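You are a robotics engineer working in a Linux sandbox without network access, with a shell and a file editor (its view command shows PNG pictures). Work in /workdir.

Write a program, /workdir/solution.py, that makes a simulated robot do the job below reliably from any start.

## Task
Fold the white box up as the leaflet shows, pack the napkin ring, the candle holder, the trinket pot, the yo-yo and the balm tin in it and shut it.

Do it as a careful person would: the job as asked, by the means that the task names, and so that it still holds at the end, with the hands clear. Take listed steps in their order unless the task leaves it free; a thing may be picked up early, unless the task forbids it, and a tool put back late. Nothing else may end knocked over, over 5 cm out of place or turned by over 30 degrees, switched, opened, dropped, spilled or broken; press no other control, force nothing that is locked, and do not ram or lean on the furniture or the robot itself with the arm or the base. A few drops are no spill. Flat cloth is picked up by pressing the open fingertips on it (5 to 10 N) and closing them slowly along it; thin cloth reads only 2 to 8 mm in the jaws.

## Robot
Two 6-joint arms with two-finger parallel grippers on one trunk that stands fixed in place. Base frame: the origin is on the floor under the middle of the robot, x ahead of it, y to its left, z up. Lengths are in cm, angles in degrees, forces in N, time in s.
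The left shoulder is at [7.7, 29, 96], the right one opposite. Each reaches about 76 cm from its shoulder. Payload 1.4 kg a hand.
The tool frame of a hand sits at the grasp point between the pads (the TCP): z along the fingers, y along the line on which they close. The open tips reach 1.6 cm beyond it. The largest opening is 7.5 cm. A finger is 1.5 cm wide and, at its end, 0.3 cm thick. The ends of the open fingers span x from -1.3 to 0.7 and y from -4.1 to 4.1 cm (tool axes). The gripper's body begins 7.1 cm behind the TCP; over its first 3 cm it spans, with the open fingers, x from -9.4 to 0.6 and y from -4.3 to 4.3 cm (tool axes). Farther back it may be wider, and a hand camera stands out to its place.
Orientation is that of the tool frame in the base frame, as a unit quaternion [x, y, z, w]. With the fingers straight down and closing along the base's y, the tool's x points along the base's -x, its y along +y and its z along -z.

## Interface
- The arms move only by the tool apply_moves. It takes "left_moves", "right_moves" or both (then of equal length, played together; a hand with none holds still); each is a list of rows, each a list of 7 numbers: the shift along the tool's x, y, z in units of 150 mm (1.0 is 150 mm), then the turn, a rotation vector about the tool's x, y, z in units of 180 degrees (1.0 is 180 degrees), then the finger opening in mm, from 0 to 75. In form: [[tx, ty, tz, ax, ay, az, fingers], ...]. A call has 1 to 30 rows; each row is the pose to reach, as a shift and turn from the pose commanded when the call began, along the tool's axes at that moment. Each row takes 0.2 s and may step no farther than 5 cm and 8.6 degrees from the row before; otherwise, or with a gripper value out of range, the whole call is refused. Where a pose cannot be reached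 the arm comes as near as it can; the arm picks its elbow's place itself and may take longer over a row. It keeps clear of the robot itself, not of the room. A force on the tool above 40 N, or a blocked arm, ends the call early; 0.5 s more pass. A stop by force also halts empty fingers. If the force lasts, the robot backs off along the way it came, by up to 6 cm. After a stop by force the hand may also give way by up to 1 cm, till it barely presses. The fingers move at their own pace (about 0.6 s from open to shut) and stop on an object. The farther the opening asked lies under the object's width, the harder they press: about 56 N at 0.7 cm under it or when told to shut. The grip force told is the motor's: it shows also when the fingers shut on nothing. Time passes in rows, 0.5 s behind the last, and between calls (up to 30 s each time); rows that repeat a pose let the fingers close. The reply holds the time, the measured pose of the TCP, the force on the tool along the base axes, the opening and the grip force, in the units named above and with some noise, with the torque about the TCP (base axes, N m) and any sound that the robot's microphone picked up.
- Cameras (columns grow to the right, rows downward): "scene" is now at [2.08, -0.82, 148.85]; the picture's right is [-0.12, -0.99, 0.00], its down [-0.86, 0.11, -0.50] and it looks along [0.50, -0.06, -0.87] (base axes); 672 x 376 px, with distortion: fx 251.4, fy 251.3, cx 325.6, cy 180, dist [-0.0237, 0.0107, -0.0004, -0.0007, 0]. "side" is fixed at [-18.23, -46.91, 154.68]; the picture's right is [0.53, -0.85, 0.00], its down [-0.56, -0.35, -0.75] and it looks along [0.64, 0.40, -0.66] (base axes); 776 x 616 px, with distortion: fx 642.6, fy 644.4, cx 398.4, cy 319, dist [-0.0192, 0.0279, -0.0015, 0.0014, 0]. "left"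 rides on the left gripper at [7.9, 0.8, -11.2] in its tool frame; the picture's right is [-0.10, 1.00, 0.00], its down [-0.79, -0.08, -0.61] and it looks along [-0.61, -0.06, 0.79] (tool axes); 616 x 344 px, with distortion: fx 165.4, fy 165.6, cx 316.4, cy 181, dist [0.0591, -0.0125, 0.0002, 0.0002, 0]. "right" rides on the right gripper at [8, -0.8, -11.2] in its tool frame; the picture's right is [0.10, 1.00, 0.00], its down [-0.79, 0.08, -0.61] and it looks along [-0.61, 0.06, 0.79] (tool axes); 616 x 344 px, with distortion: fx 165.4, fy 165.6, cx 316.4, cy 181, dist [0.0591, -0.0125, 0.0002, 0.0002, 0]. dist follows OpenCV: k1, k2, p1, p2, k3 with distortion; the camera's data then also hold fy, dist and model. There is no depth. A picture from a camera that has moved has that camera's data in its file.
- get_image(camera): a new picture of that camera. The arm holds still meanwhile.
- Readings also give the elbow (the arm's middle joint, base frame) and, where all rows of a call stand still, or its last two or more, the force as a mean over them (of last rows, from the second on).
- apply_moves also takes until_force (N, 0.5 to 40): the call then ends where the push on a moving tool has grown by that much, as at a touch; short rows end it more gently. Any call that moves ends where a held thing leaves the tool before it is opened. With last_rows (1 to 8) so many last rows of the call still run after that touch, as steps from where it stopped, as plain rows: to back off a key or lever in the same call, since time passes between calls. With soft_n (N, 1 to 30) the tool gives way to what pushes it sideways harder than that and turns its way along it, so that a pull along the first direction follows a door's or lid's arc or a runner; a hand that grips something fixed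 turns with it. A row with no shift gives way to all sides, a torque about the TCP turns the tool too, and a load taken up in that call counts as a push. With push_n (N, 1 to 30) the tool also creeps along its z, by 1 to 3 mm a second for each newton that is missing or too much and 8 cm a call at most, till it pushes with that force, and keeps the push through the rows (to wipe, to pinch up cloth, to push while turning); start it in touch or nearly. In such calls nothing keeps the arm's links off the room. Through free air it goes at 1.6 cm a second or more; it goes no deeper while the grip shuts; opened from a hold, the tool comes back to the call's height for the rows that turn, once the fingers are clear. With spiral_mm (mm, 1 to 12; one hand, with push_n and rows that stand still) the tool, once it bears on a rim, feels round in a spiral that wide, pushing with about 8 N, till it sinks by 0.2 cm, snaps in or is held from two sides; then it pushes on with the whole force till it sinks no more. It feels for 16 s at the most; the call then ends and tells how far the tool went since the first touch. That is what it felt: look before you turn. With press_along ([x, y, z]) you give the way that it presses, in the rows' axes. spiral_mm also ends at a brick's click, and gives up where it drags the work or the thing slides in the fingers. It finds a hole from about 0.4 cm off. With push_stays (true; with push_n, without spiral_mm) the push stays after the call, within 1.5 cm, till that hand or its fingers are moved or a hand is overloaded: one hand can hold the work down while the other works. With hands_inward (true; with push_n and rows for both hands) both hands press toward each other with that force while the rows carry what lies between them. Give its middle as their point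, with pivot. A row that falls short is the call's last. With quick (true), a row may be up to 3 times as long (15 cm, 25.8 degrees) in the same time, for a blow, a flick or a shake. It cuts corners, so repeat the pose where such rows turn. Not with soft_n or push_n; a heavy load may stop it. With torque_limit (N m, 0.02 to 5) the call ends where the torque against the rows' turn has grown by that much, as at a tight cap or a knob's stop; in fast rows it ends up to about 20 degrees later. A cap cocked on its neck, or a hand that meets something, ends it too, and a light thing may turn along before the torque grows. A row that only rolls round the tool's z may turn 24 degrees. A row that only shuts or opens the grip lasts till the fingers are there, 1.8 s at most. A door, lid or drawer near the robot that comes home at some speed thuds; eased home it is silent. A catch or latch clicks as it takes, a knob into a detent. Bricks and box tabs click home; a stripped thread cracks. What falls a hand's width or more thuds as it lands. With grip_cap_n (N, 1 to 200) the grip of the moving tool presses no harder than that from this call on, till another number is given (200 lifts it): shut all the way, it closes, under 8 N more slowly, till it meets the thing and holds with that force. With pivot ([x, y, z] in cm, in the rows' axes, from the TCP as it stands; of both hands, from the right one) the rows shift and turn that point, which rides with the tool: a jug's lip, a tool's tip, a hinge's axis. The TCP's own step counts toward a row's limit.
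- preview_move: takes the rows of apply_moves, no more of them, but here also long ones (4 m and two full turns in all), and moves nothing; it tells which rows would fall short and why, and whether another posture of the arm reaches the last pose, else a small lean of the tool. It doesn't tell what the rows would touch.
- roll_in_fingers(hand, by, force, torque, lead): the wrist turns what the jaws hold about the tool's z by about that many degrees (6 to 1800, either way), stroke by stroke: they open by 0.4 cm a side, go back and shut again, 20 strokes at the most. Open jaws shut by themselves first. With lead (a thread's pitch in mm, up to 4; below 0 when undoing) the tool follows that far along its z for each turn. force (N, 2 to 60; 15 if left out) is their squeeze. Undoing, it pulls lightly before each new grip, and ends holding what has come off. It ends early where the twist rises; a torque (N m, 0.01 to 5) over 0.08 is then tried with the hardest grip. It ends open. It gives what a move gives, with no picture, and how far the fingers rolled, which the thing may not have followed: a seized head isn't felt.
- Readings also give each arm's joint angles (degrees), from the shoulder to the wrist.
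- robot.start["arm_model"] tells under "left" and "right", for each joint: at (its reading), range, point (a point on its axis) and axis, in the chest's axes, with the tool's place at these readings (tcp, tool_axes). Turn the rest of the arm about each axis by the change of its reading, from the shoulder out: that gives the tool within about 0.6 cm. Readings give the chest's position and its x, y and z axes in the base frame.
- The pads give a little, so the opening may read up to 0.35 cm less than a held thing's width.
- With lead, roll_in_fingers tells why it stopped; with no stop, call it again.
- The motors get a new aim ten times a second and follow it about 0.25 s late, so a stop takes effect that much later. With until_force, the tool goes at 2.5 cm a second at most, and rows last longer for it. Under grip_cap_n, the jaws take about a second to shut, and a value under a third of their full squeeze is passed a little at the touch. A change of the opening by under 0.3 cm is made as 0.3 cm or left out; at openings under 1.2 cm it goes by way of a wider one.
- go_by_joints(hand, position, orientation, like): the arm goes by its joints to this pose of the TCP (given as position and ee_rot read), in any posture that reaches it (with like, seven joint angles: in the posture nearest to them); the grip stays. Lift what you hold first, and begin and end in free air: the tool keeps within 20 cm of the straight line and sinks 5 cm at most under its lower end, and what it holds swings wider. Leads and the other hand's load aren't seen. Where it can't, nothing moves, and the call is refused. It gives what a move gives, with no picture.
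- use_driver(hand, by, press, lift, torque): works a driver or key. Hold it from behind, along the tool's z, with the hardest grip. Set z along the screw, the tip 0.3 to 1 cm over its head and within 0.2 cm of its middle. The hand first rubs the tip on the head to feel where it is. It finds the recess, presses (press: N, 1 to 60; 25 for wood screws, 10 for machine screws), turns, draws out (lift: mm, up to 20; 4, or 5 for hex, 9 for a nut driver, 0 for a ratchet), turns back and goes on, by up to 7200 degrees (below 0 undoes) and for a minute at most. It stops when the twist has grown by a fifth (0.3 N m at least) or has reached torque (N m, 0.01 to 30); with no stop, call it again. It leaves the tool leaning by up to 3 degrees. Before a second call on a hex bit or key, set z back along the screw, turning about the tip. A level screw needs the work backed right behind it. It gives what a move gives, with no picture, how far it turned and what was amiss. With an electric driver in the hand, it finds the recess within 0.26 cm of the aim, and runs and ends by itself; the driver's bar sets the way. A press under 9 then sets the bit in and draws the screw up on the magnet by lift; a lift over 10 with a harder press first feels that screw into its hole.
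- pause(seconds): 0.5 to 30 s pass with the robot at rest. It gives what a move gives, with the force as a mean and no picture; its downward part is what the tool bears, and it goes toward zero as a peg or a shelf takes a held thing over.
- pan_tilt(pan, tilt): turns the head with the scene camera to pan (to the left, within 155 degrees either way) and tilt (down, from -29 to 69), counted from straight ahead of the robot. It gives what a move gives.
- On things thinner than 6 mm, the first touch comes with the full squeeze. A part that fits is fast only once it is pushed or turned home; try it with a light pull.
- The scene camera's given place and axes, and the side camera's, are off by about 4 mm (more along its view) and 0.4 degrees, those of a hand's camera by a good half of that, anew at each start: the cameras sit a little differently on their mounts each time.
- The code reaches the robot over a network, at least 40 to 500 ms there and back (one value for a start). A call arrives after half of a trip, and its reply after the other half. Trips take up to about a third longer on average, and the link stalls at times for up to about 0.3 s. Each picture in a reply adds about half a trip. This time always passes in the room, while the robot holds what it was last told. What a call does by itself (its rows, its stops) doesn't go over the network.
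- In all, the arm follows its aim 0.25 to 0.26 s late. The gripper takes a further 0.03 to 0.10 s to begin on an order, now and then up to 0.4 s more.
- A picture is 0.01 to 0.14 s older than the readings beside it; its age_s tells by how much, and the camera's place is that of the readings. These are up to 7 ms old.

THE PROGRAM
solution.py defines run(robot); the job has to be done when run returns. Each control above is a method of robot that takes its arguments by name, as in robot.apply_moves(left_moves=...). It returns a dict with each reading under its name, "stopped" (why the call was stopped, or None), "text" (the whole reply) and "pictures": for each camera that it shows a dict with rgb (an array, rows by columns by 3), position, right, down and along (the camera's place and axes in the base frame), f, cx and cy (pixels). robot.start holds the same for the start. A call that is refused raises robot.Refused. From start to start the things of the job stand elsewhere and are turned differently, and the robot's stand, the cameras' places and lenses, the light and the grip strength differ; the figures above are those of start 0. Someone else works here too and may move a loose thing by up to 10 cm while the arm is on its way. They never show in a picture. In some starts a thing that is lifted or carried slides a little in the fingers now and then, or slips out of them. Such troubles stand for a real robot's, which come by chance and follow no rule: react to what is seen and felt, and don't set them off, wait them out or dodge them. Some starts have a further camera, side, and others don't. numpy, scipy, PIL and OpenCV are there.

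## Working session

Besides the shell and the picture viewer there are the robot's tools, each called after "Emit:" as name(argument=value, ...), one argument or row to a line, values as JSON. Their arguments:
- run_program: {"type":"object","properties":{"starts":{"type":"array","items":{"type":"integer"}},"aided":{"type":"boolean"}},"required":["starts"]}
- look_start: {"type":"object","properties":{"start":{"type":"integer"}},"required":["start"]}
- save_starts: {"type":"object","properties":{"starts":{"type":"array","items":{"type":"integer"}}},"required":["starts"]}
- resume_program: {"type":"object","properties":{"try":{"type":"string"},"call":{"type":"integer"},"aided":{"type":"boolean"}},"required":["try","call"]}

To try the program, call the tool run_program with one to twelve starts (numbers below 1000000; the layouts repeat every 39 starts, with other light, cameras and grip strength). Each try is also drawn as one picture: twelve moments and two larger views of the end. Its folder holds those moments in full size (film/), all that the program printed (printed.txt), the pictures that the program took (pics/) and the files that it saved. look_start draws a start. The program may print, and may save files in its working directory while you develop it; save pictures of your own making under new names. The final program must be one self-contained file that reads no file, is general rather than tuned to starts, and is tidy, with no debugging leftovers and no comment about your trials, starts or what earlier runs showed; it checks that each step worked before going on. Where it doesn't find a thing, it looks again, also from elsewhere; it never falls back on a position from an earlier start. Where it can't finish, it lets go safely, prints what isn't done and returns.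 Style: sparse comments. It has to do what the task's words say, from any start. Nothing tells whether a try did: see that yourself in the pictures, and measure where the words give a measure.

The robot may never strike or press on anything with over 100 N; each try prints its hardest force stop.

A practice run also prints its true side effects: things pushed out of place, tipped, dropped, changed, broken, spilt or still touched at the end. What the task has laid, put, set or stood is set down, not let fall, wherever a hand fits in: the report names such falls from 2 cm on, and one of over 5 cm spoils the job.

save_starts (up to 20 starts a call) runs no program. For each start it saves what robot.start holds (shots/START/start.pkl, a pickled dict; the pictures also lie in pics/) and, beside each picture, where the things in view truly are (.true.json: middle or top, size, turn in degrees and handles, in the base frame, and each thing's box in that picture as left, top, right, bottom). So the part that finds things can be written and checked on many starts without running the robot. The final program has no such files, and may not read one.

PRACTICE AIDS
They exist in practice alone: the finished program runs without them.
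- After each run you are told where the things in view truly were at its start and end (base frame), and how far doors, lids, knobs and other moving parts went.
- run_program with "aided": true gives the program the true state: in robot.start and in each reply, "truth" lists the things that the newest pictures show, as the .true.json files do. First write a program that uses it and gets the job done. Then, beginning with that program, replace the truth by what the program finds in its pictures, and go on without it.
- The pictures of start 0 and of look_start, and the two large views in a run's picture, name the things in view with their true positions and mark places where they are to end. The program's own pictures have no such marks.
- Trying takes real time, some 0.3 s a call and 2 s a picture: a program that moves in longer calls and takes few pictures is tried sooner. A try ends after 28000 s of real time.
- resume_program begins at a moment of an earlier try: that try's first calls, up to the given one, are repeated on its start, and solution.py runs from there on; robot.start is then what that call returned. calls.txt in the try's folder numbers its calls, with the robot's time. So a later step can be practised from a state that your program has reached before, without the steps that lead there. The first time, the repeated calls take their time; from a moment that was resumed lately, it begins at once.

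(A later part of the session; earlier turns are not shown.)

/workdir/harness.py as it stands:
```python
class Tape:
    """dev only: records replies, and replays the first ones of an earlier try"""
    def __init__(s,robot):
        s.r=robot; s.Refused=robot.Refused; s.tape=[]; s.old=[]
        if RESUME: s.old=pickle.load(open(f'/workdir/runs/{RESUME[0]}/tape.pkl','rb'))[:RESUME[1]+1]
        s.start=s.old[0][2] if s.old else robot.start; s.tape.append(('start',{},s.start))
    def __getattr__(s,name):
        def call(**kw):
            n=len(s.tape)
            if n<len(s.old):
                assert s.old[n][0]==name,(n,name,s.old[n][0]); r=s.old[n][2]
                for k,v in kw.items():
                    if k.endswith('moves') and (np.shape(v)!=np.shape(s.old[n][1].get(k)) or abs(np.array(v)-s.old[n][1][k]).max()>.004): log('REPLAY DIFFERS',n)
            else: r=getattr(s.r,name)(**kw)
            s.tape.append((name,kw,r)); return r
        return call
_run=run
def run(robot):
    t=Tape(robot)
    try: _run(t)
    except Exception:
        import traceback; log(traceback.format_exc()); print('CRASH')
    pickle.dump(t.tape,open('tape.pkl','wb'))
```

```bash
cd /workdir; ls; cat mk.sh last.sh; wc -l *.py
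```

```text
an1.py
an10.py
an11.py
an12.py
an2.py
an3.py
an4.py
an5.py
an6.py
an7.py
an8.py
an9.py
arm.py
bot.py
bound.pkl
box.py
cal.pkl
cals.py
cam.py
col.py
crop.py
dry.py
e1.py
e10.py
e11.py
e12.py
e13.py
e2.py
e20.py
e21.py
e22.py
e23.py
e24.py
e3.py
e4.py
e5.py
e6.py
e7.py
e8.py
e9.py
flatfit.py
harness.py
kin.py
last.sh
lay.py
lib0.py
mk.sh
model.py
mont.py
pics
prim.py
runs
s1.py
s2.py
shots
solution.py
start0
tp.py
tr.py
v
#!/bin/bash
# mk.sh exp.py [try call]
cat kin.py box.py arm.py cals.py prim.py $1 > solution.py
if [ -n "$2" ]; then echo "RESUME=('$2',$3)" >> solution.py; else echo "RESUME=None" >> solution.py; fi
cat harness.py >> solution.py
#!/bin/bash
d=$(ls -d runs/* | sort -V | tail -1); echo $d; cat $d/log.txt
   20 an1.py
   16 an10.py
   15 an11.py
    7 an12.py
   29 an2.py
   29 an3.py
   13 an4.py
   18 an5.py
   15 an6.py
   13 an7.py
   22 an8.py
   22 an9.py
   88 arm.py
   49 bot.py
   32 box.py
    1 cals.py
   14 cam.py
   50 col.py
    8 crop.py
   40 dry.py
   18 e1.py
   11 e10.py
   36 e11.py
    8 e12.py
   32 e13.py
   23 e2.py
   12 e20.py
   17 e21.py
   26 e22.py
   22 e23.py
   16 e24.py
   21 e3.py
   28 e4.py
   23 e5.py
   24 e6.py
   25 e7.py
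   27 e8.py
   26 e9.py
   56 flatfit.py
   23 harness.py
   37 kin.py
   14 lay.py
   21 lib0.py
   27 model.py
   11 mont.py
  104 prim.py
   20 s1.py
   18 s2.py
  302 solution.py
    7 tp.py
    9 tr.py
 1545 total
```

```bash
cd /workdir; cat kin.py box.py arm.py
```

```text
import numpy as np
from scipy.spatial.transform import Rotation as Rot
SIDE={'left':1,'right':-1}
LIM=np.array([[-148,173],[-88,118],[2,175],[-88,88],[2,178],[-118,118.]])
def rot(axis,deg): 
    a=np.asarray(axis,float); return Rot.from_rotvec(a/np.linalg.norm(a)*np.radians(deg)).as_matrix()
def unit(v): v=np.asarray(v,float); return v/np.linalg.norm(v)
X,Y,Z=np.eye(3)
T0=np.array([[0,0,1.],[0,1,0],[-1,0,0]])
def fk(h,q,all=False):
    s=SIDE[h]; R=rot(Z,-s*q[0]); p=np.array([6,30.*s,96])+R@[2,0,0]; P=[p]
    R=R@rot(Y,q[1]); p=p+R@[0,0,26.4];P.append(p)
    R=R@rot(Y,q[2]-90); p=p+R@[24.5,0,6];P.append(p)
    R=R@rot(Y,q[3]); p=p+R@[7.4,0,0];P.append(p)
    R=R@rot(Z,s*(q[4]-90))@rot(X,-s*q[5]); p=p+R@[16.63,0,-4.4]
    return (p,R@T0,P) if all else (p,R@T0)
def ik(h,p,R):
    s=SIDE[h]; w=p-R@[4.4,0,16.63]-[6,30*s,96]
    a=np.arctan2(w[1],w[0]); M=rot(Z,-np.degrees(a))@R@T0.T
    q5=np.degrees(np.arcsin(np.clip(M[1,0],-1,1))); pit=np.arctan2(-M[2,0],M[0,0]); q6=np.degrees(np.arctan2(-M[1,2],M[1,1]))
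    r=np.hypot(w[0],w[1])-2-7.4*np.cos(pit); z=w[2]+7.4*np.sin(pit); d=np.hypot(r,z); L=np.hypot(24.5,6)
    c=(26.4**2+d*d-L*L)/(2*26.4*d)
    if abs(c)>1: return None
    q2=np.arctan2(r,z)-np.arccos(c)
    f=np.arctan2(26.4*np.cos(q2)-z,r-26.4*np.sin(q2))+np.arctan2(6,24.5)
    return np.array([-s*np.degrees(a),np.degrees(q2),np.degrees(f-q2)+90,np.degrees(pit-f),90+s*q5,-s*q6])
def margin(h,p,R):
    q=ik(h,np.asarray(p,float),R)
    return -99 if q is None else min((q-LIM[:,0]).min(),(LIM[:,1]-q).min())
def frame(z,y):
    z=unit(z); y=unit(np.asarray(y,float)-z*np.dot(y,z)); return np.c_[np.cross(y,z),y,z]
def down(yaw=0.): return rot(Z,yaw)@np.diag([-1.,1,-1])
def jacobian(h,q):
    p,R=fk(h,q); J=[]
    for d in np.eye(6)*.01:
        a,A=fk(h,q+d); J.append(np.r_[(a-p)/100,Rot.from_matrix(A@R.T).as_rotvec()]/np.radians(.01))
    return np.array(J).T
CARD=.3
def whole(half): return half+[(-x,y) for x,y in half[::-1]]
def build_panels():
    P={'floor':(None,(0,0),X,whole([(7.65,-7.9),(7.65,7.9)])),
       'front':('floor',(0,-7.9),-X,whole([(7.75,-13.02),(7.75,-7.9)])),
       'rim':('front',(0,-13.02),-X,whole([(7.4,-13.69),(7.4,-13.02)])),
       'inner':('rim',(0,-13.69),-X,whole([(2.4,-18.75),(2.6,-19.03),(5.75,-19.03),(5.95,-18.75),(7.15,-18.75),(7.4,-13.69)])),
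       'back':('floor',(0,7.9),X,whole([(7.65,7.9),(7.65,13.02)])),
       'lid':('back',(0,13.02),X,whole([(7.2,13.02),(7.2,27.8)])),
       'flap':('lid',(0,27.8),X,whole([(6.85,27.8),(5.6,32.05)]))}
    for s,n in((-1,'L'),(1,'R')):
        m=lambda pts:[(s*x,y) for x,y in pts][::s]
        P['side'+n]=('floor',(s*7.65,0),-s*Y,m([(7.65,-7.57),(12.77,-7.57),(12.77,7.57),(7.65,7.57)]))
        P['fear'+n]=('side'+n,(0,-7.57),-X,m([(7.95,-13.65),(11.6,-13.65),(12.6,-11.7),(12.6,-7.57),(7.95,-7.57)]))
        P['bear'+n]=('side'+n,(0,7.57),X,m([(7.95,7.57),(12.6,7.57),(12.6,11.5),(11.6,13.45),(7.95,13.45)]))
        P['wing'+n]=('lid',(s*7.2,0),-s*Y,m([(7.2,13.7),(8.3,14.1),(9.6,15.1),(10.7,16.6),(11.5,18.2),(11.5,25.5),(7.2,27.2)]))
    return P
PANELS=build_panels()
TRUE={'front':'front wall','rim':'wall top','inner':'inner wall','back':'back wall','lid':'lid','flap':'lid flap','sideL':'left side','sideR':'right side','fearL':'left front ear','fearR':'right front ear','bearL':'left back ear','bearR':'right back ear','wingL':'left lid wing','wingR':'right lid wing'}
class Box:
    def __init__(s,c,yaw): s.c=np.array([c[0],c[1],74.]); s.yaw=yaw; s.a={n:0. for n in PANELS}
    @property
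    def B(s): return rot(Z,s.yaw)
    def at(s,x,y,z=0.): return s.c+s.B@[x,y,z]
    def frames(s,**a):
        a={**s.a,**a}; F={}
        for n,(par,p,ax,_) in PANELS.items():
            if par is None: F[n]=(s.B,s.c+Z*CARD/2); continue
            R,t=F[par]; A=rot(ax,a[n]); p=np.array([*p,0.]); F[n]=(R@A,t+R@(p-A@p))
        return F
    def on(s,n,x,y,z=0.,**a):
        R,t=s.frames(**a)[n]; return t+R@[x,y,z]
import pickle, time, builtins
np.set_printoptions(precision=2,suppress=True,linewidth=170)
LOG=open('log.txt','w')
def log(*a): builtins.print(*a,file=LOG,flush=True)
TIP=np.array([0,0,1.6])
LAG=np.array([.05,.22,.22,.5,.4,.4])
STIFF=np.array([350,350,350,35,20,20.])
def between(a,b,t):
    return a[0]+(b[0]-a[0])*t, a[1]@Rot.from_rotvec(Rot.from_matrix(a[1].T@b[1]).as_rotvec()*t).as_matrix()
def angle(A,B): return np.degrees(Rot.from_matrix(A.T@B).magnitude())
class Arm:
    def __init__(s,bot,h,cal):
        s.bot=bot; s.h=h; s.off=np.array(cal[:6]); s.shift=np.array(cal[6:9]); s.cmd=s.read(); s.lead=np.zeros(6); s.trim=np.zeros(6)
        s.g=min(75.,10*bot.last[h+'_width']); s.aim=s.pose(); s.q=s.joints(*s.aim); s.F=np.zeros(3); s.at=TIP; s.restore=None
    def read(s): return ik(s.h,np.array(s.bot.last[s.h+'_position']),Rot.from_quat(s.bot.last[s.h+'_ee_rot']).as_matrix())
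    def pose(s,q=None):
        p,R=fk(s.h,(s.read() if q is None else q)+s.off); return p+R@TIP+s.shift,R
    def joints(s,p,R):
        q=ik(s.h,p-R@TIP-s.shift,R)
        if q is None or min((q-s.off-LIM[:,0]).min(),(LIM[:,1]-q+s.off).min())<0: log('UNREACHABLE',s.h,p,q); s.bot.save(); raise RuntimeError('unreachable')
        return q-s.off
    def plan(s,way,step=3.,turn=7.,hold=0,F=None,g=None):
        poses=[]; a=s.aim; G=[]
        if g is not None: s.g=g
        for b in way:
            if len(b)>2: s.g=b[2]
            b=(np.array(b[0],float),b[1])
            n=int(max(1,np.ceil(np.linalg.norm(b[0]-a[0])/step),np.ceil(angle(a[1],b[1])/turn)))
            poses+=[between(a,b,k/n) for k in range(1,n+1)]; a=b; G+=[s.g]*n
        poses+=[a]*hold; G+=[s.g]*hold; s.aim=a; rows=[]; F0=s.F; s.F=F0 if F is None else np.array(F,float)
        for k,p in enumerate(poses):
            q=s.joints(*p); s.lead=np.clip(s.lead+(q-s.q)*3,-LAG,LAG); s.q=q
            f=F0+(s.F-F0)*min(1,(k+1)/max(1,len(poses)-hold/2))
            rows.append(np.r_[q+s.lead+s.trim+(np.degrees(jacobian(s.h,q).T@np.r_[f,np.cross(p[1]@s.at/100,f)]/STIFF) if f.any() else 0),G[k],q])
        return rows
    def path(s,way,step=3.,turn=7.,hold=0,F=None,g=None,**kw): return s.bot.play({s:s.plan(way,step,turn,hold,F,g)},**kw)
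    def correct(s,k=.7): s.trim=s.trim+k*np.clip(s.q-s.read(),-3,3)
    def go(s,p=None,R=None,**kw): return s.path([(s.aim[0] if p is None else p,s.aim[1] if R is None else R)],**kw)
    def show(s,tag='',o=0):
        p,R=s.pose(); c,C=s.aim
        log(f"{s.bot.last['time_s']:6.1f} {tag} {s.h} aim",c-o,'err',p-c,'dq',s.read()-s.q,'F',s.bot.last[s.h+'_wrist_force'],'w',s.bot.last[s.h+'_width'],s.bot.last[s.h+'_finger_force'])
class Bot:
    def __init__(s,robot,cal):
        s.r=robot; s.last=robot.start; s.rec=[]; s.T={}; s.note(robot.start); s.n=0; s.tag=''; s.touch=(); globals()['BOT']=s; t=s.T['white box']; s.box=Box(t['centre'],t['yaw'])
        s.L,s.R=Arm(s,'left',cal['left']),Arm(s,'right',cal['right'])
    def note(s,r):
        for t in r.get('truth',[]): s.T[t['name'].replace('white box ','')]=t
    def pic(s,c,tag=''):
        r=s.r.get_image(camera=c); s.note(r); p=r['pictures'][c]; s.n+=1
        s.rec.append(dict(tag=tag,cam=c,pic=p,read={k:v for k,v in s.last.items() if k not in('pictures','text','truth')},truth=r.get('truth')))
        return p
    def save(s): pickle.dump(s.rec,open('log.pkl','wb'))
    def play(s,plans,**kw):
        n=max(map(len,plans.values()))
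        plans={a:r+r[-1:]*(n-len(r)) for a,r in plans.items()}
        i=0
        while i<n:
            for a in (s.L,s.R):
                if a not in plans and a.restore is not None: plans[a]=[a.restore]*n
                a.restore=None
            arg={}; s.chunk={a.h:qs[i:i+30] for a,qs in plans.items()}
            for a,qs in plans.items():
                p0,R0=fk(a.h,a.cmd); P=[fk(a.h,q[:6]) for q in qs[i:i+30]]; a.cmd=qs[i:i+30][-1][:6]
                arg[a.h+'_moves']=np.array([[*(R0.T@(p-p0)/15),*(Rot.from_matrix(R0.T@R).as_rotvec()/np.pi),q[6]] for (p,R),q in zip(P,qs[i:])]).tolist()
            s.last=s.r.apply_moves(**arg,**kw); s.note(s.last); s.n+=1
            for a in plans: s.rec.append(dict(tag='move',cam=None,h=a.h,cmd=a.cmd,read={k:v for k,v in s.last.items() if k not in('pictures','text','truth')}))
            odd={k:v for k,v in s.last.items() if not k.startswith(('left_','right_','chest','head','time','text','truth','pictures','stop','arm_model')) and 'allow a turn' not in k and v}
            if odd or s.last['stopped']: log('  !!',odd,s.last['stopped'])
            if any('out of reach' in k for k in odd): s.save(); raise RuntimeError('short')
            was=i; i+=30
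            for a,qs in plans.items(): a.row=qs[min(i,n)-1]
            if s.last['stopped']:
                for a in (s.L,s.R):
                    a.cmd=a.read()
                    if a not in plans and a.F.any() and s.n>114: a.restore=a.row
                if 'left the tool' in s.last['stopped']: i=was+max(1,int(s.last['stopped'].split('row ')[1].split()[0])-1); continue
                for a in plans: a.q=a.read(); a.aim=a.pose()
                break
        return s.last
    def wait(s,t): s.last=s.r.pause(seconds=t); s.note(s.last); s.n+=1
    def step(s,tag,*touch): s.tag=tag; s.touch=touch; log('==',tag,f'#{s.n}')
    def sync(s,tag='',cam=None,say=True,**dry):
        if cam: s.pic(cam,tag)
        if 'DRY' in globals(): s.box.a.update(dry); return
        t=s.T['white box']; s.box.c[:2]=t['centre'][:2]; s.box.yaw=t['yaw']
        for n,k in TRUE.items(): s.box.a[n]=s.T.get(k,{}).get('now',0)
        if say: log('   ',f'#{s.n}',tag,t['centre'],t['yaw'],'tilt',t['tilt'],' '.join(f'{k}={v:.0f}' for k,v in s.box.a.items() if abs(v)>.5))
    def now(s,n): return s.T.get(TRUE[n],{}).get('now',0)
```

```bash
cd /workdir; cat prim.py e23.py e24.py harness.py
```

```text
DRYRUN='DRY' in globals()
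def lean(az,tilt,spin=0.):
    """fingers pointing toward azimuth az, tilt from vertical; camera on the low side for spin 0"""
    return rot(Z,az)@rot(Y,-tilt)@down(spin)
def drag(b,L,goal,yaw=0,at=(0,0),R0=None,g=70):
    b.step('drag'); bx=b.box; c=bx.at(*at); R0=bx.B@(down(0) if R0 is None else R0); L.at=TIP
    L.path([(c+Z*8,R0),(c+Z*1.2,R0)],g=g,hold=1); L.path([(c+Z*.3,R0)],step=.4); L.go(F=[0,0,-8],hold=3)
    for k in range(4):
        b.sync(say=False); D=rot(Z,yaw-bx.yaw); d=np.r_[goal,74]-bx.c
        if np.linalg.norm(d)<.4 and angle(D,np.eye(3))<1.5: break
        L.path([(np.r_[goal,74]+D@(L.aim[0]-bx.c),D@L.aim[1])],step=1,turn=3,hold=2)
        if DRYRUN: bx.c[:2]=goal; bx.yaw=yaw
    p,R=L.pose(); L.path([(p,R),(p+Z*8,R)],F=[0,0,0]); b.sync('dragged')
# panel: place along the crease, length, side of the jaws
FOLD={'sideL':((-7.65,0),5.12,-1),'sideR':((7.65,0),5.12,1),'inner':((0,-13.69),5.06,-1),'wingL':((-7.2,20.5),4.3,-1),'wingR':((7.2,20.5),4.3,1),'flap':((0,27.8),4.25,1)}
class Jaws:
    """inner finger stands on the parent panel, d inside the crease; the hand rolls about its tip"""
    def __init__(s,b,A,n,d,flip=None):
        at,s.length,s.flip=FOLD[n]; s.flip=flip or s.flip; s.b,s.A,s.n=b,A,n
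        s.out=b.box.B@np.cross(Z,PANELS[n][2]); s.ax=np.cross(s.out,Z); s.R0=frame(-Z,s.out*s.flip); s.crease=b.box.at(*at,.3); s.piv=s.crease-s.out*d
    def pose(s,th,w,dz=0):
        A=rot(s.ax,th); return s.piv+Z*dz+A@s.out*w/2,A@s.R0
    def land(s,w,P,seat=-2,up=7,**kw):
        A=s.A; A.at=TIP; A.path([s.pose(seat,w,up),s.pose(seat,w,1)],g=w*10,hold=2,**kw)
        A.trim=A.trim+.6*(A.q-A.read())*[1,1,1,0,0,0]
        A.path([s.pose(seat,w)],step=.4); A.at=TIP-s.flip*Y*w/2; A.go(F=[0,0,-P],hold=3)
    def line(s,t=''):
        b=s.b; h=s.A.h; w=b.last[h+'_width']; p,R=s.A.pose(); u=R[:,1]*s.flip; i=p-u*w/2; b.sync(say=False); cr=b.box.at(*FOLD[s.n][0])
        log(f"  {t} roll {np.degrees(np.arcsin(u[2])):.0f} > {b.now(s.n)} d {(cr-i)@s.out:.2f} zi {i[2]-74:.2f} w {w} N {b.last[h+'_finger_force']} F {b.last[h+'_wrist_force']}")
    def leave(s,th,up=7,w=7.5):
        A=s.A; A.go(g=w*10,F=[0,0,0],hold=3); A.at=TIP; A.path([s.pose(th*.7,w,2.5),s.pose(0,w,up)]); A.trim*=0
def pry(b,A,n,flip=None,d=.15,P=26,cap=12):
    b.step('pry '+n,n,'fear'+n[-1],'bear'+n[-1])
    for k in range(5):
        J=Jaws(b,A,n,d,flip); w=J.length+d; J.land(w+.9,P,-3.5,grip_cap_n=cap)
        A.path([J.pose(-3.5,w)],g=0,hold=8); J.line('shut')
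        if not DRYRUN: w=b.last[A.h+'_width']
        A.at=TIP-J.flip*Y*w/2
        for th in (15,30,44):
            A.path([J.pose(th,w)],turn=2.5,hold=1)
            if b.last[A.h+'_width']<J.length-1.2 and not DRYRUN: break
        J.leave(th); b.sync(f'pried {th}',A.h,**{n:22})
        if b.box.a[n]>11: return
def hold(b,A,p,R,g=0,P=25,via=()):
    b.step('hold'); A.at=TIP
    A.path([*via,(p+Z*9,R),(p+Z*1.2,R)],g=g,hold=1,grip_cap_n=200); A.path([(p+Z*.3,R)],step=.4); A.go(F=[0,0,-P],hold=3); A.show('holds',b.box.c)
def unhold(b,A,*way):
    b.step('unhold'); p,R=A.aim; A.go(F=[0,0,0],hold=1); A.path([(p+Z*8,R),*way])
def sweep(b,A,n,along,Rof,M=.8,r=4.1,top=168,calls=(50,72,95,125,150,165)):
    b.step('sweep '+n,n,'fear'+n[-1],'bear'+n[-1]); bx=b.box
    at,l,_=FOLD[n]; out=bx.B@np.cross(Z,PANELS[n][2]); cr=bx.at(*at,.15)+np.cross(Z,out)*along; t0=bx.a[n]
    def tip(t):
        c,s=np.cos(np.radians(t)),np.sin(np.radians(t))
        if t<=90: return cr+out*(l*c+np.interp(t,[20,60,90],[.1,.2,.45]))+Z*max(.4,l*s-np.interp(t,[30,90],[1.5,l-r]))
        return cr+out*(r*c+.45*s)+Z*(r*s-.15*c)
    def force(t):
        m=M*min(t-t0,.43*t+5.7); t=np.radians(t); return m/(l if t<1.6 else r)*(Z*np.cos(t)*(t>1.6)-out*np.sin(t))
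    p=tip(t0)+out*1.6; A.at=TIP
    A.path([(p+Z*8,Rof(t0)),(p+Z*.8,Rof(t0))],g=0,hold=2,grip_cap_n=200); A.trim=A.trim+.6*(A.q-A.read())*[1,1,1,0,0,0]
    A.path([(p,Rof(t0)),(tip(t0),Rof(t0))],step=.6); a=t0
    for e in calls:
        A.path([(tip(t),Rof(t)) for t in np.linspace(a,e,int((e-a)/6)+2)[1:]],F=force(e),hold=2); a=e; b.sync(say=False)
        d=A.pose()[0]-A.aim[0]; log(f"  {e} > {bx.a[n]} lag {d@out:.2f} dz {d[2]:.2f} F",b.last[A.h+'_wrist_force'])
        if e<80: A.correct()
        if e>100: A.trim*=.4
    A.path([(tip(t),Rof(t)) for t in np.arange(a-8,95,-8)]+[(tip(95)+out*.6+Z*4,Rof(95))],F=[0,0,0]); A.trim*=0; b.sync('swept',**{n:90,**({'fear'+n[-1]:-40,'bear'+n[-1]:-40} if 'side' in n else {})})
def ear(b,A,n,H,r=4.4,gap=1.6,lead=.7):
    b.step('ear '+n,n,'side'+n[-1]); bx=b.box; sx=1 if n[-1]=='R' else -1; sy=1 if n[0]=='b' else -1; A.at=TIP
    def pose(a,up=0):
        c,s=np.cos(np.radians(a)),np.sin(np.radians(a)); p=np.array([sx*7.65,sy*7.57])+r*np.array([-sx*s,sy*c])+np.array([sx*c*np.interp(a,[90,120],[1,.2]),sy*s*lead])
        w=np.clip(9.6-sx*p[0],0,7.5); u=H(a)[:,1]*np.sign(H(a)[0,1])*sx
        return bx.at(*p,np.interp(a,[-60,30,115,140],[1.1,1.1,3.3,3.5])+up)+u*w/2,H(a),w*10
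    def force(a): return -bx.B@[sx*np.cos(np.radians(a)),sy*np.sin(np.radians(a)),0]*np.interp(a,[0,140],[1,3])
    a=min(bx.a[n],0)-22; p=pose(a)[0]
    A.path([(bx.at(sx*8,sy*15,9),H(a),0),(p+bx.B@[0,sy*3,4],H(a),0),pose(a)],hold=1,grip_cap_n=200)
    for e in (40,100,140):
        A.path([pose(t) for t in np.linspace(a,e,int((e-a)/8)+2)[1:]],F=force(e),hold=1); a=e; b.sync(say=False); log(f"  {e} > {bx.a[n]} side {bx.a['side'+n[-1]]}",b.last[A.h+'_wrist_force'])
    p=lambda w,o=8.1,z=3.3:(bx.at(sx*(o-w/2),sy*(7.57-3.8),z),H(160),w*10)
    A.path([p(w) for w in (4,3.3,2.7,2.1,gap)],F=[0,0,0],hold=3); b.sync(say=False); log(f"  pinch > {bx.a[n]} side {bx.a['side'+n[-1]]}",b.last[A.h+'_wrist_force'],b.last[A.h+'_width'],b.last[A.h+'_finger_force'])
    A.path([p(2.5,7.8),p(3.5,7.6),p(4.5,7.5),p(5.5,7.5,3.8),p(6,7.5,4.5),p(6,7.5,5.5),p(6,7.5,7.5)]); b.sync('ear',**{n:88})
def front(b,A,B,x=-2.3):
    b.step('front','front','rim','inner','fearL','fearR'); bx=b.box; A.at=TIP; A.trim*=0
    def tip(al,be,r):
        R,t=bx.frames(front=al,rim=be*.5,inner=be*.5)['inner']; return t+R@[x,-13.69-r,-.2]
    def H(t): return bx.B@rot(X,t)@lean(0,40)
    def pose(al,be,r,t,w): return tip(al,be,r)-H(t)[:,1]*(w/2+.25*np.clip((110-be)/40,0,1)),H(t),w*10
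    def say(t): b.sync(say=False); log(t,*[f'{n} {bx.a[n]}' for n in('front','rim','inner','sideL','sideR','fearL','fearR')],'w',b.last[A.h+'_width'],b.last[A.h+'_finger_force'],b.last[A.h+'_wrist_force'],bx.B.T@(A.pose()[0]-bx.c),b.last[B.h+'_wrist_force'])
    p=bx.at(x,-20.3,.6); A.path([(p+Z*7,H(30)),(p+Z*.7,H(30))],g=0,hold=2,grip_cap_n=200); A.correct(.6)
    A.path([(p,H(30)),(bx.at(x,-18.2,.7),H(30))],step=.7); a=np.array([0,20.,4.2,30,0])
    for e in ((20,35,3.8,30,0),(50,45,3.4,32,2),(80,50,3.2,35,5),(90,85,3.4,35,6.2),(90,110,3.6,25,5.2),(90,135,3.6,12,3.7)):
        A.path([pose(*v) for v in np.linspace(a,e,6)[1:]],hold=2,grip_cap_n=12); a=np.array(e); say(e)
    A.path([(bx.at(x,-6.6,2.8),H(5),37),(bx.at(x,-7.1,2.7),H(2),0),(bx.at(x,-7.6,2.6),H(0),0)],step=.2,hold=6); say('shut'); bx.a.update(front=90,rim=69,inner=111)
    A.go(bx.at(x,-7.4,2.5),g=14,hold=5,grip_cap_n=200); say('14')
    b.step('seat','front','rim','inner','fearL','fearR'); G=bx.B@lean(-90,4); B.go(F=[0,0,0],hold=1)
    B.path([(bx.at(1,3.7,8),B.aim[1]),(bx.at(5.6,2,9),G),(bx.at(5.6,-7.35,7),G)],hold=2); B.correct()
    B.go(bx.at(5.6,-7.35,5.6),step=.3); say('on')
    B.go(F=[0,0,-26],hold=4); say('press')
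    for g in (8.5,8,7.5):
        B.go(F=[0,0,-3],hold=2); A.go(bx.at(x,-7.5,1.5),g=14,hold=3); say('low')
        A.go(bx.at(x,-7.7,1.4),g=g,hold=5); say(f'g{g}')
        B.go(F=[0,0,-26],hold=4); say('press')
        if 'click' in str(b.last.get('heard')): break
    B.go(F=[0,0,0],hold=1); B.path([(bx.at(5.6,-7.35,7.5),G),(bx.at(5,4,11),G)]); say('off')
    A.go(g=35,hold=4); A.go(A.aim[0]+Z*7,F=[0,0,0]); say('open'); b.pic('side')
def sides(b):
    L,R=b.L,b.R; bx=b.box
    drag(b,L,(38.5,18))
    pry(b,L,'inner'); L.go(bx.at(0,0,9),down(-90))
    pry(b,L,'sideR'); pry(b,L,'sideL'); L.go(bx.at(-11,8,8),bx.B@lean(-85,30))
    hold(b,R,bx.at(4,-2),bx.B@lean(78,40),via=[(bx.at(3,-20,12),bx.B@lean(78,40))])
    sweep(b,L,'sideL',0,lambda t:bx.B@rot(Y,-np.interp(t,[30,60,110],[3,6,18]))@lean(-90,30))
    L.go(bx.at(-6,10,10)); L.go(bx.at(11,8,9),bx.B@lean(-90,30)); unhold(b,R)
    hold(b,R,bx.at(-3,-2),bx.B@lean(80,38))
    sweep(b,L,'sideR',0,lambda t:bx.B@rot(Y,np.interp(t,[30,80],[3,18]))@lean(-90,30))
def ears(b):
    L,R=b.L,b.R; bx=b.box
    b.step('to ears'); L.go(bx.at(5,4,11)); L.go(bx.at(0,12,11),bx.B@lean(-75,44)); unhold(b,R)
    hold(b,R,bx.at(0,-5.5),bx.B@lean(85,35))
    ear(b,L,'bearL',lambda a:bx.B@lean(np.interp(a,[60,150],[-71,-82]),44)); ear(b,L,'bearR',lambda a:bx.B@lean(np.interp(a,[60,150],[-75,-88]),44))
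    b.step('swap'); L.go(bx.at(0,8,11),bx.B@lean(-85,25)); unhold(b,R,(bx.at(0,-16,10),bx.B@lean(90,44)))
    hold(b,L,bx.at(0,3.7),bx.B@lean(-88,31))
    ear(b,R,'fearL',lambda a:bx.B@lean(90,44)); ear(b,R,'fearR',lambda a:bx.B@lean(np.interp(a,[60,150],[72,86]),44))
def run(robot):
    b=Bot(robot,CAL[28]); sides(b); ears(b); L,R=b.L,b.R; bx=b.box
    R.go(bx.at(0,-16,9),bx.B@lean(45,35)); front(b,R,L)
    b.pic('side'); b.save()
def wings(b):
    L,R=b.L,b.R; bx=b.box
    b.step('up'); R.go(R.aim[0]+Z*6); R.go(bx.at(0,-25,14),bx.B@lean(70,30)); L.go(bx.at(0,20,9),bx.B@down(0))
    drag(b,L,(38.5,6.5),at=(0,1),g=40)
    L.go(bx.at(0,20,9)); pry(b,L,'flap'); L.go(bx.at(0,22,9),bx.B@down(-90))
    pry(b,L,'wingR'); pry(b,L,'wingL'); L.go(bx.at(-11,28,8),bx.B@lean(-85,30))
    hold(b,R,bx.at(3,16),bx.B@lean(66,33),via=[(bx.at(0,0,12),bx.B@lean(66,40))],P=22)
    W=dict(M=.35,r=3.4,calls=(50,72,95,125,150,172))
    sweep(b,L,'wingL',2,lambda t:bx.B@rot(Y,-np.interp(t,[30,60,110],[3,6,18]))@lean(-90,30),**W)
    L.go(bx.at(-6,30,9)); L.go(bx.at(11,28,8),bx.B@lean(-90,30)); unhold(b,R)
    hold(b,R,bx.at(-2,16),bx.B@lean(70,33),P=22)
    sweep(b,L,'wingR',-2,lambda t:bx.B@rot(Y,np.interp(t,[30,80],[3,18]))@lean(-90,30),**W)
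    L.go(bx.at(5,32,9)); L.go(bx.at(0,34,8),bx.B@lean(0,20))
    sweep(b,L,'flap',0,lambda t:bx.B@rot(X,-np.interp(t,[30,80],[3,15]))@lean(0,20),M=.35,r=3.4,calls=(50,72,95,112))
def run(robot):
    b=Bot(robot,CAL[28]); b.box.a.update(front=90,rim=81,inner=98,sideL=89,sideR=90,fearL=90,fearR=90,bearL=88,bearR=89); wings(b); b.pic('side')
class Tape:
    """dev only: records replies, and replays the first ones of an earlier try"""
    def __init__(s,robot):
        s.r=robot; s.Refused=robot.Refused; s.tape=[]; s.old=[]
        if RESUME: s.old=pickle.load(open(f'/workdir/runs/{RESUME[0]}/tape.pkl','rb'))[:RESUME[1]+1]
        s.start=s.old[0][2] if s.old else robot.start; s.tape.append(('start',{},s.start))
    def __getattr__(s,name):
        def call(**kw):
            n=len(s.tape)
            if n<len(s.old):
                assert s.old[n][0]==name,(n,name,s.old[n][0]); r=s.old[n][2]
                for k,v in kw.items():
                    if k.endswith('moves') and (np.shape(v)!=np.shape(s.old[n][1].get(k)) or abs(np.array(v)-s.old[n][1][k]).max()>.004): log('REPLAY DIFFERS',n)
            else: r=getattr(s.r,name)(**kw)
            s.tape.append((name,kw,r)); return r
        return call
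_run=run
def run(robot):
    t=Tape(robot)
    try: _run(t)
    except Exception:
        import traceback; log(traceback.format_exc()); print('CRASH')
    pickle.dump(t.tape,open('tape.pkl','wb'))
```

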